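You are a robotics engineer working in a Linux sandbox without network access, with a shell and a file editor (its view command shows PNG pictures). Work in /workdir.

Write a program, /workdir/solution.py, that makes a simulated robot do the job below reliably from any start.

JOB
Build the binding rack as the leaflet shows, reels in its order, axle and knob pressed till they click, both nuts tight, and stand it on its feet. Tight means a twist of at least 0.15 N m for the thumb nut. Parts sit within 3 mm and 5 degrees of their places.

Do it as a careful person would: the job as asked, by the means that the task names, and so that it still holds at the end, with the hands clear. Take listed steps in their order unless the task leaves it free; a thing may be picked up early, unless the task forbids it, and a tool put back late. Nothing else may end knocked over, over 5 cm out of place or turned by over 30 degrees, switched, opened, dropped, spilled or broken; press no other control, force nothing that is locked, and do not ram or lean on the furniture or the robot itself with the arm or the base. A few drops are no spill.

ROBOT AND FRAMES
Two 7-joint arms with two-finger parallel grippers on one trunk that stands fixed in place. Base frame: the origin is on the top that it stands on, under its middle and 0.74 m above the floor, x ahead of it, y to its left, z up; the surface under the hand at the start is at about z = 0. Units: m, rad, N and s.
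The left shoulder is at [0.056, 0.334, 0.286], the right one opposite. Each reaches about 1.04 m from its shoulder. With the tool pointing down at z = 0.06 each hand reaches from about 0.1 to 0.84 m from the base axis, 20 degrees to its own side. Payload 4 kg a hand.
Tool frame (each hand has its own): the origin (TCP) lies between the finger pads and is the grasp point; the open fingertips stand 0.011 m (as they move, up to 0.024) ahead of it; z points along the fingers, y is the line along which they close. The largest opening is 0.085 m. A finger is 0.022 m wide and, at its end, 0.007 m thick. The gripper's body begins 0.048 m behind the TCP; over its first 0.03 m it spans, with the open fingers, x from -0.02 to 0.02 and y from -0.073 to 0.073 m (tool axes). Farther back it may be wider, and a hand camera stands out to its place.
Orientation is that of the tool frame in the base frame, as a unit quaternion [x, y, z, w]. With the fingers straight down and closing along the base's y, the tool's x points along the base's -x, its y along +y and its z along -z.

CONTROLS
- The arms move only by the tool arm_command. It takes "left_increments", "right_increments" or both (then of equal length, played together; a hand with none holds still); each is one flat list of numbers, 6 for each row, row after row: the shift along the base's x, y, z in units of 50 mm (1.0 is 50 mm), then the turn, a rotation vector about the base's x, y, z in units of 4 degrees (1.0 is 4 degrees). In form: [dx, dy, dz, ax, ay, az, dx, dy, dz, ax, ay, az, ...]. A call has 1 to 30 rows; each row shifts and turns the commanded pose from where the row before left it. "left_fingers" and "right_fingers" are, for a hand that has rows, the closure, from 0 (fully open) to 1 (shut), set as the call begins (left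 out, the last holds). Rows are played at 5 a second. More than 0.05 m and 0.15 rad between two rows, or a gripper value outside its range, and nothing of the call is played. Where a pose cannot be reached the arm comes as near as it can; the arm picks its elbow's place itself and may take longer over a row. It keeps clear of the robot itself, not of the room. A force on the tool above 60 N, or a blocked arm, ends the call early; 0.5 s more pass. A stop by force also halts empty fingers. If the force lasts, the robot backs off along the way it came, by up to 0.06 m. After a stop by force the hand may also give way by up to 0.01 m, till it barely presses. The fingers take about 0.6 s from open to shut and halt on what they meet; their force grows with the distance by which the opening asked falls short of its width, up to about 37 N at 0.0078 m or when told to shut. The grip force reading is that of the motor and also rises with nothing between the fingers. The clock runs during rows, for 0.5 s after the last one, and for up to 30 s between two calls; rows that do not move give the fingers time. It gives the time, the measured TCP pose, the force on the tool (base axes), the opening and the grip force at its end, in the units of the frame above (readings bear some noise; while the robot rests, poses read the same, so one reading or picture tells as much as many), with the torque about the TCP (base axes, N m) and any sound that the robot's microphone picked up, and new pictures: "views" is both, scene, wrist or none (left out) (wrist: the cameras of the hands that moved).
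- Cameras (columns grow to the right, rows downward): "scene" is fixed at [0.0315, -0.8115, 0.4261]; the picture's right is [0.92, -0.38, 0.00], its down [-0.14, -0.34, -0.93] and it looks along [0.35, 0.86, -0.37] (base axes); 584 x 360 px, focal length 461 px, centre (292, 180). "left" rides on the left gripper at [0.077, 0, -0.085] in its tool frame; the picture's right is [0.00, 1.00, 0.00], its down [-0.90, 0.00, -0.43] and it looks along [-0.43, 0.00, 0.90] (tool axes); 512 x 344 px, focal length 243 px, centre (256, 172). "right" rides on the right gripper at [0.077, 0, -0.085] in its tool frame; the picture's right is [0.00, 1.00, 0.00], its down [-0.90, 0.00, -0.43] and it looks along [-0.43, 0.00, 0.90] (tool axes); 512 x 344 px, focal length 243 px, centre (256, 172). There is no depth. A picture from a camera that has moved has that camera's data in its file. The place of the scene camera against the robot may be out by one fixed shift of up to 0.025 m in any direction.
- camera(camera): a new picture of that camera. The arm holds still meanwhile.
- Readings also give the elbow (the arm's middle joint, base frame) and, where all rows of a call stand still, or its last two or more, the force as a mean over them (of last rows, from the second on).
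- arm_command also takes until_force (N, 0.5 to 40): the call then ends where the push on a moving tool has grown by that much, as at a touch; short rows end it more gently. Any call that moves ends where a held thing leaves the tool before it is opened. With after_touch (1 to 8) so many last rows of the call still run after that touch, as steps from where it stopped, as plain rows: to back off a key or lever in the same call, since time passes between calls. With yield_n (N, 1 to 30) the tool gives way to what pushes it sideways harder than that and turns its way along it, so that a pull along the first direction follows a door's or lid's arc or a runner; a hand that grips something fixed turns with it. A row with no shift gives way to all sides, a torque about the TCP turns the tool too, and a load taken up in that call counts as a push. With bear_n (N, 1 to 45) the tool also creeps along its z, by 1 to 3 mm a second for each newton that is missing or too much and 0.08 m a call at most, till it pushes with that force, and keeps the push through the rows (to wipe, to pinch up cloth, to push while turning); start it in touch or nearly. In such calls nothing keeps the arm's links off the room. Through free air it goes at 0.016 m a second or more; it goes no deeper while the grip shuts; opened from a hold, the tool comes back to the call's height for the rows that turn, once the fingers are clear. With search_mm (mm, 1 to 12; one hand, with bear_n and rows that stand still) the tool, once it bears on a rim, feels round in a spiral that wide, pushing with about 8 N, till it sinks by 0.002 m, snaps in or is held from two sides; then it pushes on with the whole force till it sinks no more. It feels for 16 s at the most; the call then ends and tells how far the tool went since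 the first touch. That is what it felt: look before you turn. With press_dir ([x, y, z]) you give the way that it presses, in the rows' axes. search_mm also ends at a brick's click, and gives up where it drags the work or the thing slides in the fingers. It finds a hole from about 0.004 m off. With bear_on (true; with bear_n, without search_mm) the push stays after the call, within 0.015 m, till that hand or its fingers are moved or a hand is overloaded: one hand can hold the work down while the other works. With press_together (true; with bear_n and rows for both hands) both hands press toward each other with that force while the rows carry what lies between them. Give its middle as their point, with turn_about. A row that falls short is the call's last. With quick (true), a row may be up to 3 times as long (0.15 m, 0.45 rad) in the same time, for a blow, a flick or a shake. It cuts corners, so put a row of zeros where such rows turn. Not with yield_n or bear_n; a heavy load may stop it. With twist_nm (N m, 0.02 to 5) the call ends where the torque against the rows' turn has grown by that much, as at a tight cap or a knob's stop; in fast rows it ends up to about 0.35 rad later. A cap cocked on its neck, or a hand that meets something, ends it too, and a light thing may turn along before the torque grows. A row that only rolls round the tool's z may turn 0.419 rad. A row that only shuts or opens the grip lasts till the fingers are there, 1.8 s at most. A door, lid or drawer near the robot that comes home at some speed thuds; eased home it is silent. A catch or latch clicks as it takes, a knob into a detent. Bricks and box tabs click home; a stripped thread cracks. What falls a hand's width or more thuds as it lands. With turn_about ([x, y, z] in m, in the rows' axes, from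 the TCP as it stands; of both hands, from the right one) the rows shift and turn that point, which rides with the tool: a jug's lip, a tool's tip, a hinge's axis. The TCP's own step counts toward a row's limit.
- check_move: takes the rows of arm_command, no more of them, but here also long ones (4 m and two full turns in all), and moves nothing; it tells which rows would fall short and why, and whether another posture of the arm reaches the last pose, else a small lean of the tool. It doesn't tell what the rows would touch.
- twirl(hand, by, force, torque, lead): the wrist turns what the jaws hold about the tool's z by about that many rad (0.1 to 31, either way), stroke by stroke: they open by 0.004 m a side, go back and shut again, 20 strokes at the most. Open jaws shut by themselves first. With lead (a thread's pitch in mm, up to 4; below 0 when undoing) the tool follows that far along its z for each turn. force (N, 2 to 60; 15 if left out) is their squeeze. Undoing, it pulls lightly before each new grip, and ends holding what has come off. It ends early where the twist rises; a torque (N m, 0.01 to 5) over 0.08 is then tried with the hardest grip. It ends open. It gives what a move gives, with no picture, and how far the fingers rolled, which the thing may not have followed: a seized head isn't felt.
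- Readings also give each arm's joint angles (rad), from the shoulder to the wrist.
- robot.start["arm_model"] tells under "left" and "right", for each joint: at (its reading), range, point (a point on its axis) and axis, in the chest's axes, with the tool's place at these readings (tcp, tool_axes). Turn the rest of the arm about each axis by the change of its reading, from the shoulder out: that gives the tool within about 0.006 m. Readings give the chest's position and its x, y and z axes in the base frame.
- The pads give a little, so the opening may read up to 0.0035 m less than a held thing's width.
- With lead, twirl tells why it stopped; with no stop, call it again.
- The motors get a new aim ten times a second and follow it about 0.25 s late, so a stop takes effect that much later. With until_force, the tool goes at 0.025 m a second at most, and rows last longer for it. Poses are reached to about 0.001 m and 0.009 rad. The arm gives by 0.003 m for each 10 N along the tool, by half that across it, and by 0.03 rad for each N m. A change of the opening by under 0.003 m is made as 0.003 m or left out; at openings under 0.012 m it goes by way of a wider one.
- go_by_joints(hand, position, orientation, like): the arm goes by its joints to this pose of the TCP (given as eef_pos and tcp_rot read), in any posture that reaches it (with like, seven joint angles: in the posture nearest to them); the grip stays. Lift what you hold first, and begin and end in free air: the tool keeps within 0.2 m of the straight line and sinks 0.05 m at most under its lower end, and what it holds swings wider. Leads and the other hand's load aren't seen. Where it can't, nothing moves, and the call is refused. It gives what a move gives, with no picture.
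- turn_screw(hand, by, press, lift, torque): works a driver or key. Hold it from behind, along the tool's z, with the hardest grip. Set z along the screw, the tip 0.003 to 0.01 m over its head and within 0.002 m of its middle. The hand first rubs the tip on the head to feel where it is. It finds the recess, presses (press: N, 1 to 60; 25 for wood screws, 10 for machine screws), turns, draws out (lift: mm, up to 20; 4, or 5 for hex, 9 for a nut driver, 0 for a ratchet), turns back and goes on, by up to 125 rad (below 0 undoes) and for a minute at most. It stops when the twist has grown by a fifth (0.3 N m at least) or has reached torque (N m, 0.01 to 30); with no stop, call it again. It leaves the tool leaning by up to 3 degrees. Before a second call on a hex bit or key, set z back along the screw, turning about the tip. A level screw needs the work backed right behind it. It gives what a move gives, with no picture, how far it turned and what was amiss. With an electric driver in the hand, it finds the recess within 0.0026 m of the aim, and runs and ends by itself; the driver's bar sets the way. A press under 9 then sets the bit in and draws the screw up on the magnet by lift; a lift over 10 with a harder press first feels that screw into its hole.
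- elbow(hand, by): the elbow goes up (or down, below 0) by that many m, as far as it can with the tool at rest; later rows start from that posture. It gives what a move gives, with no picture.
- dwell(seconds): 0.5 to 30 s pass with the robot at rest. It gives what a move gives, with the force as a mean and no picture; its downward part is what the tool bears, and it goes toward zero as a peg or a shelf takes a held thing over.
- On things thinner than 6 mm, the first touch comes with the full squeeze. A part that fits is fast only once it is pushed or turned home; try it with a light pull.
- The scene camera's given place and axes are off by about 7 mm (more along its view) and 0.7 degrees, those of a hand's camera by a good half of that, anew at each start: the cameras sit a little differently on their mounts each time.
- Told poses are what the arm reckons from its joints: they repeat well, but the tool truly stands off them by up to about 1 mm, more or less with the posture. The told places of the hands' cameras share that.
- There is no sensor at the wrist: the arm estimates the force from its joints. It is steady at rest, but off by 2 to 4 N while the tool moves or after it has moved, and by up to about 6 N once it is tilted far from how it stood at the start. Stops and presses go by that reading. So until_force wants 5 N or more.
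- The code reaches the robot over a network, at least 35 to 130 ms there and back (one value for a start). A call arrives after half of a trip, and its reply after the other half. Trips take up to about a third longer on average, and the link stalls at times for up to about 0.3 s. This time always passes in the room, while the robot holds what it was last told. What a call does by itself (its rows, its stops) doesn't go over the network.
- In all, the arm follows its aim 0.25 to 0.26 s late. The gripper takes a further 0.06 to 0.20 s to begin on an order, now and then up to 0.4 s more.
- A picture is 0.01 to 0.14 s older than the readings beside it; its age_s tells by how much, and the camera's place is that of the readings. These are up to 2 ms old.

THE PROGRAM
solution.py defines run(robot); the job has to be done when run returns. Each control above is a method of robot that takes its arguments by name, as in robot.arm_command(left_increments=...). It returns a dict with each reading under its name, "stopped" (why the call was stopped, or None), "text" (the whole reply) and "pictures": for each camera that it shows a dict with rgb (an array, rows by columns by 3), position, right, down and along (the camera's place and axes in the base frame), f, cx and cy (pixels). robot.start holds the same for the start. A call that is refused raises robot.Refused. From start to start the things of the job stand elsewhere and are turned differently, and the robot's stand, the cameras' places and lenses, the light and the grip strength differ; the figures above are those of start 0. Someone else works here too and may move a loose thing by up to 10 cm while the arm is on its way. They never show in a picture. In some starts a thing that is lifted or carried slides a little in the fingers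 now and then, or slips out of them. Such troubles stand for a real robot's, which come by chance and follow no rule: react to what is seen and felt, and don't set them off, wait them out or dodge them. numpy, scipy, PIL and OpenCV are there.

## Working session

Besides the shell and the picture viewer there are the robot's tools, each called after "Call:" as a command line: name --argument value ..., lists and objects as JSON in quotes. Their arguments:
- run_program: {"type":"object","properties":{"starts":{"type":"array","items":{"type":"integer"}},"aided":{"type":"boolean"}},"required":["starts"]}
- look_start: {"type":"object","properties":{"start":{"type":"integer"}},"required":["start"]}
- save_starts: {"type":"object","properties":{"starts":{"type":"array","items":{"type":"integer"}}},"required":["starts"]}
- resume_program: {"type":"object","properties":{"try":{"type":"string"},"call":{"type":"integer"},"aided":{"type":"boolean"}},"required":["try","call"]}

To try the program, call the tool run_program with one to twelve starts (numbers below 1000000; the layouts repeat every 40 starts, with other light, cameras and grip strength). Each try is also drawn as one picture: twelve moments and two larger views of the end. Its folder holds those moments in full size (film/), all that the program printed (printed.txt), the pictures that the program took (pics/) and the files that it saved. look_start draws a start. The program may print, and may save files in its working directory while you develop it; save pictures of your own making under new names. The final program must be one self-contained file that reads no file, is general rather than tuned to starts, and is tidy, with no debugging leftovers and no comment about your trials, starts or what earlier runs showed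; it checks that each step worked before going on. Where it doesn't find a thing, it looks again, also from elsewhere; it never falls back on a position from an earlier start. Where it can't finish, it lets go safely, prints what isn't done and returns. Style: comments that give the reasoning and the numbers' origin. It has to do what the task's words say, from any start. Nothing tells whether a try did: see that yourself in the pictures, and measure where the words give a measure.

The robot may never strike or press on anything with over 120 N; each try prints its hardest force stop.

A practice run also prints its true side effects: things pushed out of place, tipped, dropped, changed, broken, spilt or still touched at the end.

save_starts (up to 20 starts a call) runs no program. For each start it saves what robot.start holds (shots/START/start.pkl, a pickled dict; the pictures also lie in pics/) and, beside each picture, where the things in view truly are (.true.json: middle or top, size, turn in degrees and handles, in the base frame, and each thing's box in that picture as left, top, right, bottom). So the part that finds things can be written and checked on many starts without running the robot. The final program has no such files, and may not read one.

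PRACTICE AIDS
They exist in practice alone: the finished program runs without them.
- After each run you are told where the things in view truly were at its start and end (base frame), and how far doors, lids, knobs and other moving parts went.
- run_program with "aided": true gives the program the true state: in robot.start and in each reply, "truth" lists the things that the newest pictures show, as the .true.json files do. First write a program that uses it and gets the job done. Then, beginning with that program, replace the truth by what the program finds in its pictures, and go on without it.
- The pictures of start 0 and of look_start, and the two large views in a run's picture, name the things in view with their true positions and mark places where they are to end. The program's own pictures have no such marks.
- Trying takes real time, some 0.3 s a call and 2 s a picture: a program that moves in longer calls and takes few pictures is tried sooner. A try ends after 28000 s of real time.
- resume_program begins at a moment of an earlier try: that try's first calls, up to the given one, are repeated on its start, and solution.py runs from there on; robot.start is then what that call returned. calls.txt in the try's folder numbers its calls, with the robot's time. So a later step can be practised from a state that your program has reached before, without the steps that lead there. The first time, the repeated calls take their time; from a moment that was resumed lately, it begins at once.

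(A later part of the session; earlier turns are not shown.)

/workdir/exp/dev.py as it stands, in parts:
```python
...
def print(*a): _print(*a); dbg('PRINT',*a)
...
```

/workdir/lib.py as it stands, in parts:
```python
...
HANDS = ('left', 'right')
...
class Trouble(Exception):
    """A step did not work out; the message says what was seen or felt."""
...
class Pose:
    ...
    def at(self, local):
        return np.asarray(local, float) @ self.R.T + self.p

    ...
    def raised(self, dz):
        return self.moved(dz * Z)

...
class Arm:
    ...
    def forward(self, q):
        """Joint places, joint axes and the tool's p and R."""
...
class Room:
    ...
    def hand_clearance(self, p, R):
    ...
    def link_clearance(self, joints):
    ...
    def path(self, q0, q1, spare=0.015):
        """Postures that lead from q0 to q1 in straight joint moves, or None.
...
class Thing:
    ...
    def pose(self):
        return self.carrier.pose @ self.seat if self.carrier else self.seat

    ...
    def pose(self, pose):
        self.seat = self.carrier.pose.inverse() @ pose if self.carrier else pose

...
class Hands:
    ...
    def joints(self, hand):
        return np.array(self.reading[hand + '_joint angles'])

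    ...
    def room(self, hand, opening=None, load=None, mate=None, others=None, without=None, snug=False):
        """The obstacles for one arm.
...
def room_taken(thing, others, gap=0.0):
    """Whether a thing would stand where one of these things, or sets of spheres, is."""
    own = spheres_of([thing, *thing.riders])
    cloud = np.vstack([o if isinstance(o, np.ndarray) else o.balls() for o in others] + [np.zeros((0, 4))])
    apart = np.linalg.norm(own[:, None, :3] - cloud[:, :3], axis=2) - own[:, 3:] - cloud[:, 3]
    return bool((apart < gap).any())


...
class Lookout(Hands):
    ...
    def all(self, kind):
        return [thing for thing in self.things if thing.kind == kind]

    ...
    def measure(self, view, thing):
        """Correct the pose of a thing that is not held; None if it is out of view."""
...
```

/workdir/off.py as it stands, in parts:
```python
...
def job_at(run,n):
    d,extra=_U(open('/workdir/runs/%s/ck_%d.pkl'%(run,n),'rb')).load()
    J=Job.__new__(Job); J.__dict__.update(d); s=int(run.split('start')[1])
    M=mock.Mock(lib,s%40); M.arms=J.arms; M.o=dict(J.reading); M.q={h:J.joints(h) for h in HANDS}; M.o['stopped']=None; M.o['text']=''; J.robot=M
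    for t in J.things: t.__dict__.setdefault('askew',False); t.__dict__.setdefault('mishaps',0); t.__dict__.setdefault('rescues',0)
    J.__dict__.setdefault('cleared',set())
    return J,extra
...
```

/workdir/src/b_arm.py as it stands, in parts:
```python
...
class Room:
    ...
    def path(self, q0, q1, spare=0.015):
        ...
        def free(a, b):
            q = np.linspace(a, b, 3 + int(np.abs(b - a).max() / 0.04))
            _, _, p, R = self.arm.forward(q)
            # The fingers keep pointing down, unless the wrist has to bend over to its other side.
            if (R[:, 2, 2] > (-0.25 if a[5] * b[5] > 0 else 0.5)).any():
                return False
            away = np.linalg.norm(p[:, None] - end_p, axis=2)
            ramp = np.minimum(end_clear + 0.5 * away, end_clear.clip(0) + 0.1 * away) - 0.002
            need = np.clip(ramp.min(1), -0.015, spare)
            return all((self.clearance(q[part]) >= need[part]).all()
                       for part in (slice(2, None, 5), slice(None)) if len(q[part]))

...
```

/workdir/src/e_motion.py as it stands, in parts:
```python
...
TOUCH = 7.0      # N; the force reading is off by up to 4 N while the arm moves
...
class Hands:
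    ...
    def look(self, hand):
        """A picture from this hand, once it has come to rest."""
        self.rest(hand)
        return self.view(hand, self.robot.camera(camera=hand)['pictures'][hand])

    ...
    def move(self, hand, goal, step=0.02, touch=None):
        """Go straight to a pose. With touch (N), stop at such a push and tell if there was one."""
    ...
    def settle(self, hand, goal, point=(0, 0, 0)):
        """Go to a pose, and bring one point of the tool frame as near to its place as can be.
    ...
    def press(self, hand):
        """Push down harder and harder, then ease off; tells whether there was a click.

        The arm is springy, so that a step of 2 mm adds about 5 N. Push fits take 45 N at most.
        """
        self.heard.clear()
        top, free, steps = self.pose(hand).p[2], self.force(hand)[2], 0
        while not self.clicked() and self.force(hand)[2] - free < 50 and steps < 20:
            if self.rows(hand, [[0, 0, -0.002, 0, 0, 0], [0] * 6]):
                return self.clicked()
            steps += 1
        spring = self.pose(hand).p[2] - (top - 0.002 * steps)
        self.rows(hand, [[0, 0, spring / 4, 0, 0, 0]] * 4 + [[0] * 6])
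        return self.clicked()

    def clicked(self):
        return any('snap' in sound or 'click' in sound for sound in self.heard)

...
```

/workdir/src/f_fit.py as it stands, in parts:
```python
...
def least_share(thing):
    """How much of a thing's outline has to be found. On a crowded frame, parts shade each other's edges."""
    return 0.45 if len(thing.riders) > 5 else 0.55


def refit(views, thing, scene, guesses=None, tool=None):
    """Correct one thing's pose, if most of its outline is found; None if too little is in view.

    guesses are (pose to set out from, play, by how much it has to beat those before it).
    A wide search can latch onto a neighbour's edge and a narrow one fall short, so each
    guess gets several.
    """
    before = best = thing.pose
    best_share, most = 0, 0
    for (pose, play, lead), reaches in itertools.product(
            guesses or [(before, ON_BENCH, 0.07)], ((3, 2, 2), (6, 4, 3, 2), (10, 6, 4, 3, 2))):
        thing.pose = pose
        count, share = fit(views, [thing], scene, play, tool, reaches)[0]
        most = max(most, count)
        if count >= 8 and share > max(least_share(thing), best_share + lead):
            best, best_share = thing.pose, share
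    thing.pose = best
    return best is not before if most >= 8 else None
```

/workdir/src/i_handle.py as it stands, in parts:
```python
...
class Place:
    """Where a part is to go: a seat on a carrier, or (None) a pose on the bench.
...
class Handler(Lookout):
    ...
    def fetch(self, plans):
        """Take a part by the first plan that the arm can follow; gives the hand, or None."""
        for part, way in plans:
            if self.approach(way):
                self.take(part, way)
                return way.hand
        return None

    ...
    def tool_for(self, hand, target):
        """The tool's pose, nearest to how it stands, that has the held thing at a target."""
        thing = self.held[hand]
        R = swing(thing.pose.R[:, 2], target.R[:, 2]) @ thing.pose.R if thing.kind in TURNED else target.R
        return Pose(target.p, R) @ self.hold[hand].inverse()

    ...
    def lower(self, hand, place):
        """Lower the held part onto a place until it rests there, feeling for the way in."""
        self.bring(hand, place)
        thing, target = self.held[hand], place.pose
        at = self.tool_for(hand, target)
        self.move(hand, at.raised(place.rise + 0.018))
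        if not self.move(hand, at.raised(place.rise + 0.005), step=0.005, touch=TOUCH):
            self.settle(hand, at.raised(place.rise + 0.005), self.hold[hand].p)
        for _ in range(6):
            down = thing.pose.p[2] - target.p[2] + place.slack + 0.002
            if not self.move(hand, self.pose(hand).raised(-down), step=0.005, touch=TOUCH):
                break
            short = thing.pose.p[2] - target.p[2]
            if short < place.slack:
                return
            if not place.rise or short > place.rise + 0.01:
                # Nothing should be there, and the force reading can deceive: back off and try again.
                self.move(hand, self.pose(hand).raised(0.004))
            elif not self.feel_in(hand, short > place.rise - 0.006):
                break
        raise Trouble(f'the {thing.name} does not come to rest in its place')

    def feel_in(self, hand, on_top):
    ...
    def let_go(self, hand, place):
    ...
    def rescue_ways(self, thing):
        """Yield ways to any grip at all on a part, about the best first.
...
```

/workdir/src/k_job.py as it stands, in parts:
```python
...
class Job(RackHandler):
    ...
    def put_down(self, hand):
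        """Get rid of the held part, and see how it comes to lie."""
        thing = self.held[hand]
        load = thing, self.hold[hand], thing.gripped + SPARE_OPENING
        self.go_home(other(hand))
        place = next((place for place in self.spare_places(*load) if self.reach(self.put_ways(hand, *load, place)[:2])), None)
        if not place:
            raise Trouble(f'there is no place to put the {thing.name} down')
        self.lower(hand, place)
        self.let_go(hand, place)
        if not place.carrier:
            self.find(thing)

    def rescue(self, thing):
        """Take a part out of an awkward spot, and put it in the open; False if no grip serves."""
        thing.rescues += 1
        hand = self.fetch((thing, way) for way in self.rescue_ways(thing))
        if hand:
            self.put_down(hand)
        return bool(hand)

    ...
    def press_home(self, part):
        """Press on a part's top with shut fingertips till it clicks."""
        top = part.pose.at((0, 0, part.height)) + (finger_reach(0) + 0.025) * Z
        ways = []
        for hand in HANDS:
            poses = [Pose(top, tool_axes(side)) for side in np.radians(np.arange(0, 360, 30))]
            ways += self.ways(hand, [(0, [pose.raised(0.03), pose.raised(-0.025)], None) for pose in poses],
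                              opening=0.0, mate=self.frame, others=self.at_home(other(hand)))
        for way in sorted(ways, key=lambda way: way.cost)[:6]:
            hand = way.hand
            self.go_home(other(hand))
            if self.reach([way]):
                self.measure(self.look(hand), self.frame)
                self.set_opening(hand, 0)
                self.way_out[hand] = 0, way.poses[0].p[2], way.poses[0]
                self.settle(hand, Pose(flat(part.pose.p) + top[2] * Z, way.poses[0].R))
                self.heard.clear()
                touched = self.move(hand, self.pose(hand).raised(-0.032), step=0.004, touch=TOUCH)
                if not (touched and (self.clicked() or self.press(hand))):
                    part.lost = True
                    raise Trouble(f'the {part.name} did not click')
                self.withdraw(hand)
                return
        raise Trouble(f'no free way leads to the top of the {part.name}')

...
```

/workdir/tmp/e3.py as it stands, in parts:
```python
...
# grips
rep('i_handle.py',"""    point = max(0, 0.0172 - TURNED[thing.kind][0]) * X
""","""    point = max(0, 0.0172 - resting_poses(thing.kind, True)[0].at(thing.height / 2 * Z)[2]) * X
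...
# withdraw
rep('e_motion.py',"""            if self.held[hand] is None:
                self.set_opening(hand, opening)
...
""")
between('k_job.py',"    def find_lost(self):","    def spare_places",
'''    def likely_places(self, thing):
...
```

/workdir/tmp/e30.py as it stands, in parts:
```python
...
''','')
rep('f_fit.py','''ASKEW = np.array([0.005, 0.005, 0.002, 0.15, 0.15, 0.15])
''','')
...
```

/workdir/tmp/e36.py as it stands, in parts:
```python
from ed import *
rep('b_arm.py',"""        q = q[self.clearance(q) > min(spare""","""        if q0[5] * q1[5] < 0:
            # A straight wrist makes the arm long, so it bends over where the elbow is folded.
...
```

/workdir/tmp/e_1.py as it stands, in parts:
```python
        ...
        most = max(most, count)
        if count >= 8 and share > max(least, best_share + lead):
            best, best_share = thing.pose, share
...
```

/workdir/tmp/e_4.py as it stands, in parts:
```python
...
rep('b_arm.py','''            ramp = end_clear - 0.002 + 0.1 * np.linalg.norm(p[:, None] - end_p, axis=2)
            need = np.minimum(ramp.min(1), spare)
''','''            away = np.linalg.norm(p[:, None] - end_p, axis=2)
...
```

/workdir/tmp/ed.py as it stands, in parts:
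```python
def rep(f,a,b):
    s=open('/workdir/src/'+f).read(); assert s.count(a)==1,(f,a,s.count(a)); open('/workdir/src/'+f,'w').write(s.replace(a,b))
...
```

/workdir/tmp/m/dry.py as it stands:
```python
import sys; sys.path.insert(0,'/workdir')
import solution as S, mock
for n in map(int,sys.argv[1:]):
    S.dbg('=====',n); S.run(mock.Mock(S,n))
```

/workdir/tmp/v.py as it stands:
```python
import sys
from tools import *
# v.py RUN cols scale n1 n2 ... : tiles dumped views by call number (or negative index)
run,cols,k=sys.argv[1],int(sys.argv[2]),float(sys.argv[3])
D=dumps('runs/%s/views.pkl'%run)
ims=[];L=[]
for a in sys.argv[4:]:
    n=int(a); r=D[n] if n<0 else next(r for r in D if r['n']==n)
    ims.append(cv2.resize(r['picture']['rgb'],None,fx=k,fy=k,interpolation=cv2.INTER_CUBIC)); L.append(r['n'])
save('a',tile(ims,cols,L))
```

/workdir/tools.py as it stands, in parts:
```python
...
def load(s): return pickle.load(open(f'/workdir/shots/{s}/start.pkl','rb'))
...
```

View /workdir/tmp/a.png

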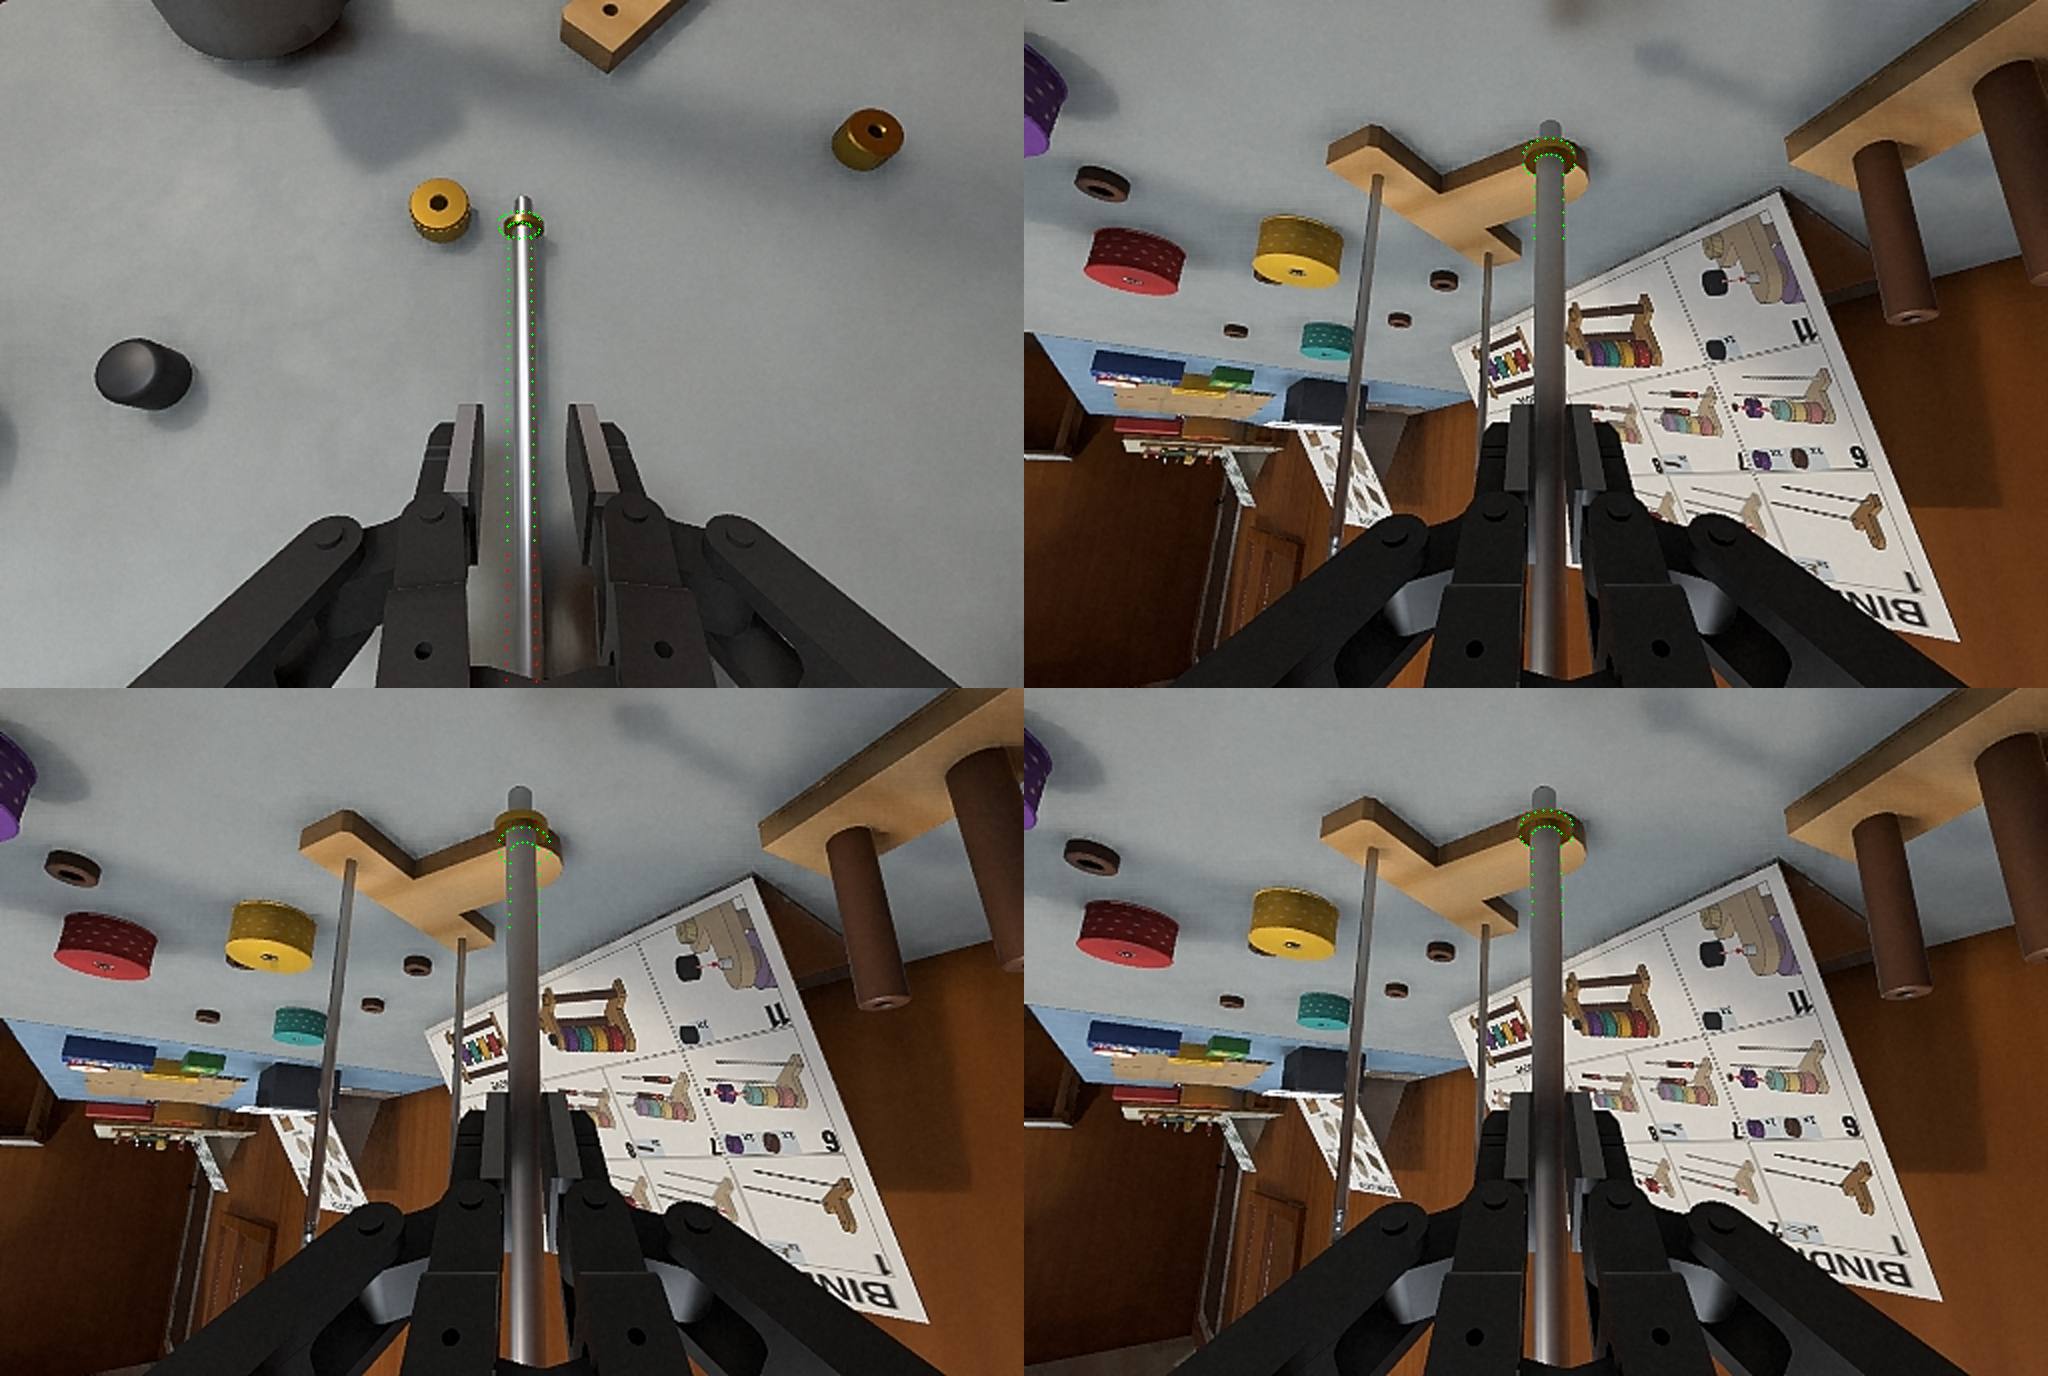

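```bash
cd /workdir && sed -i "s#^D=dumps.*#D=[r for f in sorted(glob.glob('runs/%s/views*.pkl'%run)) for r in dumps(f)]#" tmp/v.py && L=$(grep -n "no place to put" runs/030_start58/dev.txt | head -1 | cut -d: -f1); sed -n "$((L-16)),$((L+2))p" runs/030_start58/dev.txt | cut -c1-200; cat > tmp/c58.py <<'E'
from off import *
J,_=job_at('030_start58',189)
h=next(h for h in HANDS if J.held[h]); q=J.joints(h); A=J.arms[h]; t=J.held[h]
print(h,q,J.pose(h).p,J.pose(h).R[:,2],J.corner,J.floor,t.pose.p,t.pose.R[:,2],J.all('leaflet')[0].pose.p)
r=J.room(h); j,_,p,R=A.forward(q[None]); print(r.hand_clearance(p,R),r.link_clearance(j))
B=r.boxes
for b in B:
    r.boxes=[b]; print(r.hand_clearance(p,R),end=' ')
r.boxes=B
print(r.path(q,J.homes[h].q), r.path(q,J.homes[h].q,0.004))
E
./py tmp/c58.py
```

```text
## ckpt 175 step 0
== make_room ['axle', 'frame']
== rescue axle [0.6913 0.339  0.0071] 1
  176 t443 r502 arm_c l 1 {'left_fingers': 0.79} [0.2857 0.414  0.3301] F [1.3 1.2 0.9] w 0.018  
  177 t446 r504 go_by l   [0.6578 0.2826 0.1553] F [ 0.9 -0.2  0.5] w 0.018 dq 0.00 
== take axle [0.7455 0.4306 0.0092] left lean 0 side -121 cost 2.98
    measure v179 axle True 116/0.72 116/0.58 116/0.71 moved [2.1 1.4 0. ] turn [ 0.  -0.  -0.1] est-true [1.4 2.4 0.1] tilt 91
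  180 t449 r507 arm_c l 7  [0.6606 0.2848 0.0706] F [-1.4  1.1  1.7] w 0.018  
    measure v182 axle True 61/0.85 61/0.79 61/0.43 moved [-0.9  0.2 -0. ] turn [-0.   0.  -0.2] est-true [0.6 2.6 0.1] tilt 91
  183 t452 r510 arm_c l 4  [0.6587 0.2855 0.0375] F [-1.3 -0.2  0. ] w 0.018  
  184 t453 r511 arm_c l 6 {'until_force': 10.0} [0.659  0.2846 0.0252] F [ 0.6 -0.1 -0.3] w 0.018  
  185 t454 r512 arm_c l 3  [0.6591 0.2847 0.0251] F [-0.9 -1.   3.6] w 0.018  
  187 t456 r514 arm_c l 1 {'left_fingers': 1.0} [0.659  0.2847 0.0252] F [-1.3 -1.   4. ] w 0.01  
  188 t458 r517 arm_c l 6  [0.6591 0.2849 0.0706] F [-1.4 -1.2  0.6] w 0.01  
  189 t460 r519 arm_c l 7  [0.6589 0.2836 0.1554] F [ 0.5 -1.4 -0.6] w 0.0096  
== put_down left axle
PRINT Mishap: there is no place to put the axle down
## ckpt 189 step 0
## ckpt 189 lower 0
left [ 0.066  0.815 -0.017  1.112  0.012  1.215  2.03 ] [0.6589 0.2836 0.1554] [ 0.  0. -1.] [0.745 0.645] 0.0 [0.7474 0.4309 0.1406] [-0.515  -0.8568 -0.0271] [ 0.5373 -0.0472 -0.0014]
[-0.0212] [0.0172]
[0.0496] [0.06] [0.0292] [0.06] [0.0051] [0.0192] [0.0286] [0.06] [0.06] [0.0464] [-0.02] [-0.0212] None None
```

```bash
cd /workdir && grep -h "measure v.* axle" runs/030_start{42,54,57,58,65}/dev.txt | grep -v "tilt 0" | cut -c1-170; grep -B1 "knob is no longer" runs/030_start53/dev.txt | cut -c1-170; ./py tmp/v.py 030_start42 3 1.2 69 155 181 248 278 308
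```

```text
    measure v71 axle LOST 117/0.49 117/0.23 117/0.39 moved [ 0. -0.  0.] turn [0. 0. 0.] est-true [-1.8 -2.9  3.2] tilt 96
    measure v157 axle LOST 116/0.54 116/0.34 116/0.46 moved [0. 0. 0.] turn [0. 0. 0.] est-true [-1.9 -2.9  2.3] tilt 96
    measure v184 axle True 116/0.55 116/0.68 116/0.41 moved [-0.6  0.3 -0. ] turn [-0.  -0.  -0.2] est-true [-2.7 -2.4  2.3] tilt 96
    measure v187 axle True 104/0.44 104/0.60 104/0.50 moved [-2.8 -0.7  0. ] turn [0.  0.  0.2] est-true [-5.5 -3.1  2.3] tilt 96
    measure v247 axle True 93/0.81 93/0.17 93/0.14 moved [ 0.2  1.  -0. ] turn [-0.  -0.   0.1] est-true [-1.1 -1.   0.1] tilt 91
    measure v250 axle LOST 77/0.53 77/0.49 69/0.54 moved [-0.  0.  0.] turn [0. 0. 0.] est-true [-1.1 -1.   0.1] tilt 91
    measure v277 axle True 93/0.85 93/0.18 93/0.14 moved [ 0.4 -0.1 -0. ] turn [-0.  -0.   0.1] est-true [-0.9 -1.9  0.1] tilt 91
    measure v280 axle LOST 77/0.53 77/0.44 67/0.45 moved [ 0. -0. -0.] turn [0. 0. 0.] est-true [-0.9 -1.9  0.1] tilt 91
    measure v307 axle True 93/0.83 95/0.16 95/0.14 moved [ 0.5  0.5 -0. ] turn [-0. -0. -0.] est-true [-1.2 -1.3  0.1] tilt 91
    measure v310 axle True 77/0.58 77/0.64 77/0.86 moved [ 2.   0.2 -0. ] turn [-0.  -0.  -0.2] est-true [ 0.8 -1.   0.1] tilt 91
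    measure v110 axle True 87/0.75 87/0.78 87/0.76 moved [-0.5  0.5 -0. ] turn [-0. -0.  0.] est-true [1.6 2.7 0.1] tilt 91
    measure v113 axle True 79/0.53 81/0.56 81/0.51 moved [-3.4  2.  -0. ] turn [-0.  -0.   0.6] est-true [-1.7  4.7  0.1] tilt 91
    measure v168 axle True 95/0.72 97/0.26 97/0.25 moved [-0.4  1.  -0. ] turn [ 0.  -0.   0.2] est-true [-2.5 -0.5  0. ] tilt 91
    measure v171 axle True 79/0.63 79/0.57 79/0.66 moved [ 0.7 -0.1 -0. ] turn [ 0.  -0.  -0.2] est-true [-1.8 -0.6  0. ] tilt 91
    measure v68 axle True 85/0.41 85/0.55 85/0.59 moved [ 3.5  1.8 -0. ] turn [ 0.   0.  -2.1] est-true [ 4.5 -0.1  2.5] tilt 96
    measure v71 axle LOST 85/0.48 85/0.42 84/0.45 moved [-0.  0.  0.] turn [0. 0. 0.] est-true [ 4.5 -0.1  2.5] tilt 96
    measure v96 axle True 87/0.56 95/0.47 85/0.60 moved [-1.5  1.2 -0. ] turn [-0.  -0.   0.6] est-true [-0.8 -0.7  2.1] tilt 96
    measure v99 axle True 81/0.86 83/0.58 82/0.49 moved [ 6.1 -1.5 -0. ] turn [ 0.   0.  -0.6] est-true [ 5.4 -2.2  2.1] tilt 96
    measure v203 axle True 103/0.70 105/0.50 105/0.36 moved [1.7 2.9 0. ] turn [0.  0.  0.1] est-true [1.8 2.  0. ] tilt 91
    measure v206 axle True 83/0.67 83/0.42 83/0.52 moved [-0.3  0.9  0. ] turn [ 0.   0.  -0.2] est-true [1.4 2.8 0. ] tilt 91
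    measure v102 axle True 50/0.76 50/0.72 50/0.72 moved [ 0.4 -1.  -0. ] turn [0.  0.  1.4] est-true [ 0.4  0.3 -1.5] tilt 8
    measure v105 axle True 50/0.86 50/0.86 50/0.86 moved [-0.3 -0.1 -0. ] turn [ 0.  -0.  -2.8] est-true [ 0.1  0.2 -1.5] tilt 8
    measure v179 axle True 116/0.72 116/0.58 116/0.71 moved [2.1 1.4 0. ] turn [ 0.  -0.  -0.1] est-true [1.4 2.4 0.1] tilt 91
    measure v182 axle True 61/0.85 61/0.79 61/0.43 moved [-0.9  0.2 -0. ] turn [-0.   0.  -0.2] est-true [0.6 2.6 0.1] tilt 91
    measure v110 axle True 110/0.63 115/0.19 115/0.16 moved [-1.   0.1 -0. ] turn [-0.  -0.   0.2] est-true [-2.6 -2.7  2.9] tilt 90
    measure v113 axle True 72/0.50 72/0.57 72/0.29 moved [-2.6  1.5 -0. ] turn [0.  0.  0.3] est-true [-5.1 -1.2  2.9] tilt 90
    measure v176 axle True 115/0.63 115/0.76 115/0.64 moved [ 0.9  1.7 -0. ] turn [-0.  -0.  -0.5] est-true [-2.2 -1.3  0.1] tilt 91
    measure v179 axle True 86/0.66 86/0.66 86/0.62 moved [-1.6 -0.4 -0. ] turn [0.  0.  0.5] est-true [-3.8 -1.7  0.1] tilt 91
    measure v231 axle True 115/0.53 115/0.73 115/0.27 moved [ 0.8  1.8 -0. ] turn [-0.  -0.  -0.1] est-true [-2.8 -0.3  0.1] tilt 91
    measure v234 axle True 89/0.60 88/0.59 87/0.55 moved [-0.4 -2.  -0. ] turn [0.  0.  0.1] est-true [-3.1 -2.3  0.1] tilt 91
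    measure v288 axle True 86/0.74 93/0.56 105/0.57 moved [ 1.4 -1.2 -0. ] turn [0.  0.  0.3] est-true [-2.1 -4.1  0.1] tilt 91
    measure v291 axle True 84/0.50 84/0.93 84/0.75 moved [1.9 1.9 0. ] turn [ 0.   0.  -0.3] est-true [-0.1 -2.2  0.1] tilt 91
    measure v339 axle True 86/0.72 98/0.52 86/0.63 moved [ 1.5 -1.3 -0. ] turn [0.  0.  0.3] est-true [-1.1 -3.8  0.1] tilt 91
    measure v342 axle True 84/0.55 84/0.92 84/0.61 moved [1.9 2.3 0. ] turn [ 0.   0.  -0.4] est-true [ 0.8 -1.5  0.1] tilt 91
    measure v393 axle True 97/0.75 95/0.44 97/0.12 moved [ 1.5 -0.4 -0. ] turn [0.  0.  0.4] est-true [ 5.   1.2 -0.1] tilt 91
    measure v396 axle True 79/0.76 79/0.73 81/0.78 moved [ 0.1  0.8 -0. ] turn [0.  0.  0.2] est-true [ 5.1  2.1 -0.1] tilt 91
    measure v357 knob LOST 31/0.00 31/0.00 31/0.06 moved [0. 0. 0.] turn [0. 0. 0.] 
PRINT Mishap: the knob is no longer where it wasTraceback (most recent call last):
  File "/workdir/tmp/v.py", line 8, in <module>
    n=int(a); r=D[n] if n<0 else next(r for r in D if r['n']==n)
                                 ~~~~^^^^^^^^^^^^^^^^^^^^^^^^^^^
StopIteration
```

```bash
cd /workdir/tmp && cat > e31.py <<'E'
from ed import *
rep('f_fit.py','''    before = best = thing.pose
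    best_share, most = 0, 0
''','''    before = best = thing.pose
    # Steel that lies on the bench mirrors it, so that one of its sides hardly shows.
    best_share, most, least = 0, 0, least_share(thing) - 0.15 * (thing.kind == 'axle' and thing.fallen)
''')
rep('f_fit.py','share > max(least_share(thing), best_share + lead)','share > max(least, best_share + lead)')
rep('b_arm.py','need = np.clip(ramp.min(1), -0.015, spare)','need = np.minimum(ramp.min(1), spare)')
rep('e_motion.py','''        """Push down harder and harder, then ease off; tells whether there was a click.

        The arm is springy, so that a step of 2 mm adds about 5 N. Push fits take 45 N at most.
        """
        self.heard.clear()
''','''        """Push down harder and harder till a click has been heard, then ease off; False if none came.

        The arm is springy, so that a step of 2 mm adds about 5 N. Push fits take 45 N at most.
        """
''')
rep('i_handle.py','''        at = self.tool_for(hand, target)
        self.move(hand, at.raised(place.rise + 0.018))
        if not self.move(hand, at.raised(place.rise + 0.005), step=0.005, touch=TOUCH):
            self.settle(hand, at.raised(place.rise + 0.005), self.hold[hand].p)
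        for _ in range(6):
            down = thing.pose.p[2] - target.p[2] + place.slack + 0.002
            if not self.move(hand, self.pose(hand).raised(-down), step=0.005, touch=TOUCH):
                break
''','''        at = self.tool_for(hand, target)
        self.heard.clear()
        self.move(hand, at.raised(place.rise + 0.018))
        if not (self.clicked() or self.move(hand, at.raised(place.rise + 0.005), step=0.005, touch=TOUCH)):
            self.settle(hand, at.raised(place.rise + 0.005), self.hold[hand].p)
        for _ in range(6):
            down = thing.pose.p[2] - target.p[2] + place.slack + 0.002
            if self.clicked() or not self.move(hand, self.pose(hand).raised(-down), step=0.005, touch=TOUCH):
                break
''')
rep('i_handle.py','''        raise Trouble(f'the {thing.name} does not come to rest in its place')
''','''        # A part that has slid down in the fingers can click home sooner than expected.
        if not self.clicked():
            raise Trouble(f'the {thing.name} does not come to rest in its place')
''')
rep('k_job.py','''        if not place:
            raise Trouble(f'there is no place to put the {thing.name} down')
        self.lower(hand, place)
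        self.let_go(hand, place)
''','''        if place:
            self.lower(hand, place)
        else:
            # With no way to anywhere better, it is set on whatever is under it.
            top = self.pose(hand)
            self.way_out[hand] = load[2], top.p[2], top
            self.move(hand, top.raised(-top.p[2]), step=0.005, touch=TOUCH)
            place = Place(None, thing.pose)
        self.let_go(hand, place)
''')
rep('k_job.py','''        hand = self.fetch((thing, way) for way in self.rescue_ways(thing))
        if hand:
            self.put_down(hand)
''','''        touching = {t.carrier or t for t in self.things
                    if t is not thing and t.kind != 'leaflet' and room_taken(thing, [t], 0.005)}
        hand = self.fetch((thing, way) for way in self.rescue_ways(thing))
        if hand:
            # What it was caught on may have come along for a bit.
            view = self.look(hand)
            for near in touching:
                self.measure(view, near)
            self.put_down(hand)
''')
rep('k_job.py','''                if not (touched and (self.clicked() or self.press(hand))):
''','''                # Short of home it stands at least 2 mm higher, so it may have clicked before.
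                if not (touched and (self.press(hand) or self.pose(hand).p[2] < top[2] - 0.024)):
''')
E
python e31.py && cd .. && ./build.sh exp/dev.py && sed -n '/def press_home/,/def tighten/p' src/k_job.py; L=$(grep -n "press_home" runs/029_start17/dev.txt | head -1 | cut -d: -f1); sed -n "$((L-22)),$((L+22))p" runs/029_start17/dev.txt | cut -c1-170
```

```text
    def press_home(self, part):
        """Press on a part's top with shut fingertips till it clicks."""
        top = part.pose.at((0, 0, part.height)) + (finger_reach(0) + 0.025) * Z
        ways = []
        for hand in HANDS:
            poses = [Pose(top, tool_axes(side)) for side in np.radians(np.arange(0, 360, 30))]
            ways += self.ways(hand, [(0, [pose.raised(0.03), pose.raised(-0.025)], None) for pose in poses],
                              opening=0.0, mate=self.frame, others=self.at_home(other(hand)))
        for way in sorted(ways, key=lambda way: way.cost)[:6]:
            hand = way.hand
            self.go_home(other(hand))
            if self.reach([way]):
                self.measure(self.look(hand), self.frame)
                self.set_opening(hand, 0)
                self.way_out[hand] = 0, way.poses[0].p[2], way.poses[0]
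                self.settle(hand, Pose(flat(part.pose.p) + top[2] * Z, way.poses[0].R))
                self.heard.clear()
                touched = self.move(hand, self.pose(hand).raised(-0.032), step=0.004, touch=TOUCH)
                # Short of home it stands at least 2 mm higher, so it may have clicked before.
                if not (touched and (self.press(hand) or self.pose(hand).p[2] < top[2] - 0.024)):
                    part.lost = True
                    raise Trouble(f'the {part.name} did not click')
                self.withdraw(hand)
                return
        raise Trouble(f'no free way leads to the top of the {part.name}')

    def tighten(self, nut):
  258 t443 r422 arm_c r 2  [ 0.3764 -0.0947  0.1341] F [ 0.4 -0.8 12.1] w 0.0097  
  259 t444 r423 arm_c r 2  [ 0.3771 -0.0956  0.1337] F [ 0.8 -1.4 15.4] w 0.0097  
  260 t445 r424 arm_c r 2  [ 0.3785 -0.097   0.1333] F [ 1.9 -2.6 19.6] w 0.0097  
  261 t446 r424 arm_c r 2  [ 0.3782 -0.0967  0.1333] F [ 2.3 -3.  22.7] w 0.0097  
  262 t447 r426 arm_c r 2  [ 0.3785 -0.0967  0.1318] F [ 2.6 -3.9 24.2] w 0.0097  
  263 t448 r427 arm_c r 2  [ 0.3784 -0.0969  0.1294] F [ 2.4 -4.4 24.5] w 0.0097  
  264 t449 r427 arm_c r 2  [ 0.3786 -0.0968  0.1275] F [ 2.2 -4.6 24.6] w 0.0097  
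  265 t450 r428 arm_c r 2  [ 0.3787 -0.0969  0.125 ] F [ 2.3 -4.3 24.8] w 0.0097  
  266 t451 r429 arm_c r 2  [ 0.3789 -0.0975  0.123 ] F [ 2.6 -4.8 24.7] w 0.0097  
  267 t452 r430 arm_c r 2  [ 0.379  -0.0972  0.1209] F [ 2.8 -4.4 24.3] w 0.0097  
  268 t453 r431 arm_c r 2  [ 0.3792 -0.0979  0.1188] F [ 3.6 -5.1 24.5] w 0.0097  
  269 t454 r435 arm_c r 2  [ 0.379  -0.0971  0.1176] F [ 3.3 -5.1 24.5] w 0.0097  
  270 t455 r436 arm_c r 2  [ 0.3794 -0.0976  0.1153] F [ 3.6 -5.3 24.5] w 0.0097  
  271 t456 r437 arm_c r 2  [ 0.379  -0.098   0.1134] F [ 3.5 -5.3 24.7] w 0.0097  
  272 t457 r438 arm_c r 2  [ 0.3791 -0.0976  0.1105] F [ 3.6 -5.5 25.8] w 0.0097  
  273 t458 r440 arm_c r 2  [ 0.3793 -0.0973  0.109 ] F [ 3.4 -5.8 25.4] w 0.0097  
  274 t459 r441 arm_c r 2  [ 0.3791 -0.0978  0.107 ] F [ 4.2 -5.6 24.7] w 0.0097  
  275 t460 r442 arm_c r 2  [ 0.3792 -0.0981  0.1051] F [ 3.7 -6.4 24.7] w 0.0097  
  276 t462 r444 arm_c r 5  [ 0.3764 -0.094   0.1052] F [ 0.1  0.3 -1. ] w 0.0097  
  277 t463 r444 arm_c r 1 {'right_fingers': 0.72} [ 0.3764 -0.094   0.1053] F [ 0.1  0.5 -0.4] w 0.0237  
  278 t465 r445 arm_c r 7  [ 0.3764 -0.0943  0.1584] F [ 0.4  1.5 -2.1] w 0.0237  
  279 t467 r446 arm_c r 7  [ 0.3166 -0.0193  0.1778] F [ 0.1 -1.2 -2. ] w 0.0237  
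## ckpt 279 press_home 0
  280 t469 r448 go_by r   [ 0.3531 -0.1057  0.3039] F [ 0.  -0.5 -1.4] w 0.0237 dq 0.01 
  281 t470 r448 go_by r   [ 0.3873 -0.1102  0.2946] F [-0.5  0.4 -1.8] w 0.0237 dq 0.06 
    OFF v283 reel axle [0.442, -0.183, 0.014] tilt 95 nearest axle [-55.  73.  94.]  
    measure v283 frame True 140/0.73 140/0.73 140/0.74 moved [-0.5  1.7 -0. ] turn [0.  0.  0.5] est-true [-0.5 -0.1  0.5] tilt 0 dyaw -0.5
  284 t472 r450 arm_c r 1 {'right_fingers': 1.0} [ 0.3872 -0.1099  0.2945] F [-0.1 -0.3 -1.5] w 0.0  
  285 t474 r451 arm_c r 4  [ 0.3862 -0.109   0.2643] F [1.2 0.  1.1] w 0.0  
  287 t477 r453 arm_c r 11 {'until_force': 7.0} [ 0.3866 -0.1086  0.2319] F [0.4 0.  1.1] w 0.0  
PRINT Mishap: the axle did not click
  288 t478 r454 arm_c r 1 {'right_fingers': 1.0} [ 0.3867 -0.1086  0.2321] F [0.5 0.  1.2] w 0.0  
  289 t480 r455 arm_c r 8  [ 0.3861 -0.1085  0.2948] F [-0.3 -1.  -2.1] w 0.0  
  290 t481 r456 arm_c r 3  [ 0.3875 -0.1102  0.2948] F [-0.5 -0.7 -1. ] w 0.0  
== find axle [ 0.3866 -0.1083  0.002 ] 3
  291 t483 r456 arm_c r 1 {'right_fingers': 0.0} [ 0.3874 -0.1102  0.2948] F [-0.5 -0.9 -0.9] w 0.0848  
  292 t484 r457 go_by r   [ 0.3865 -0.0044  0.3143] F [-0.2 -0.9 -0.4] w 0.0848 dq 0.03 
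    OFF v294 reel axle [0.442, -0.183, 0.014] tilt 95 nearest axle [-55.  75.  94.]  lost
  295 t488 r460 go_by r   [ 0.477  -0.0565  0.3135] F [-1.  -0.3 -0.4] w 0.0848 dq 0.01 
    OFF v297 reel axle [0.442, -0.183, 0.014] tilt 95 nearest axle [-55.  75.  94.]  lost
  298 t493 r462 go_by r   [ 0.4768 -0.1602  0.3144] F [-0.1  0.5 -0.7] w 0.0848 dq 0.01 
    OFF v300 reel axle [0.442, -0.183, 0.014] tilt 95 nearest axle [-55.  75.  94.]  lost
    sightings v294 3 size 0.34 0.53 [ 0.437 -0.175  0.02 ] t91 A cpu 2
  301 t496 r470 go_by r   [ 0.5272 -0.2275  0.3138] F [ 0.9 -0.9 -2. ] w 0.0848 dq 0.01 
    OFF v303 reel axle [0.442, -0.183, 0.014] tilt 95 nearest axle [-55.  75.  94.]  lost
```

```bash
cd /workdir && ls runs | grep -E "^02[0-9]" | tr '\n' ' '; df -h /workdir | tail -1; du -sh runs; timeout 500 ./py tmp/dry.py 0 1003 2>&1 | tail -5 | cut -c1-200; ls *.py
```

```text
020_start2 021_start2 022_start2 023_start2 024_start2 025_start1 025_start10 025_start11 025_start12 025_start14 025_start3 025_start4 025_start5 025_start6 025_start7 025_start8 025_start9 026_start0 026_start1 026_start11 026_start12 026_start14 026_start2 026_start3 026_start5 026_start6 026_start7 026_start8 026_start9 027_start8 028_start0 028_start1 028_start10 028_start12 028_start2 028_start3 028_start4 028_start5 028_start6 028_start7 028_start8 028_start9 029_start13 029_start15 029_start16 029_start17 029_start18 029_start19 029_start20 029_start21 029_start24 029_start25 029_start27 029_start5 /dev/vda        252G  3.9G   78G   5% /
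2.4G	runs
0 OK cpu 33 t 515 ax:l0/0.3 sp:r38/0.2 re:r38/0.4 sp:r38/0.2 re:r38/0.2 sp:r38/0.3 re:r38/0.3 sp:r38/0.4 re:r38/0.4 sp:r38/0.5 sl:l38/0.3 sl:l38/0.1 sl:l38/0.1 sl:l38/0.1 ch:l25/0.2 nu:l0/0.5 RACK:l55
1003 OK cpu 26 t 543 ax:l0/0.2 sp:l38/0.8 re:l38/0.5 sp:l38/0.9 re:l38/1.3 sp:l38/1.0 re:l38/0.9 sp:l38/1.1 re:l38/0.9 sp:r0/0.4 sl:l38/0.2 sl:l38/0.4 sl:l0/0.2 sl:l0/0.1 ch:l25/0.6 nu:l0/0.7 RACK:l55
dsum.py
lib.py
mock.py
off.py
solution.py
summ.py
tools.py
```

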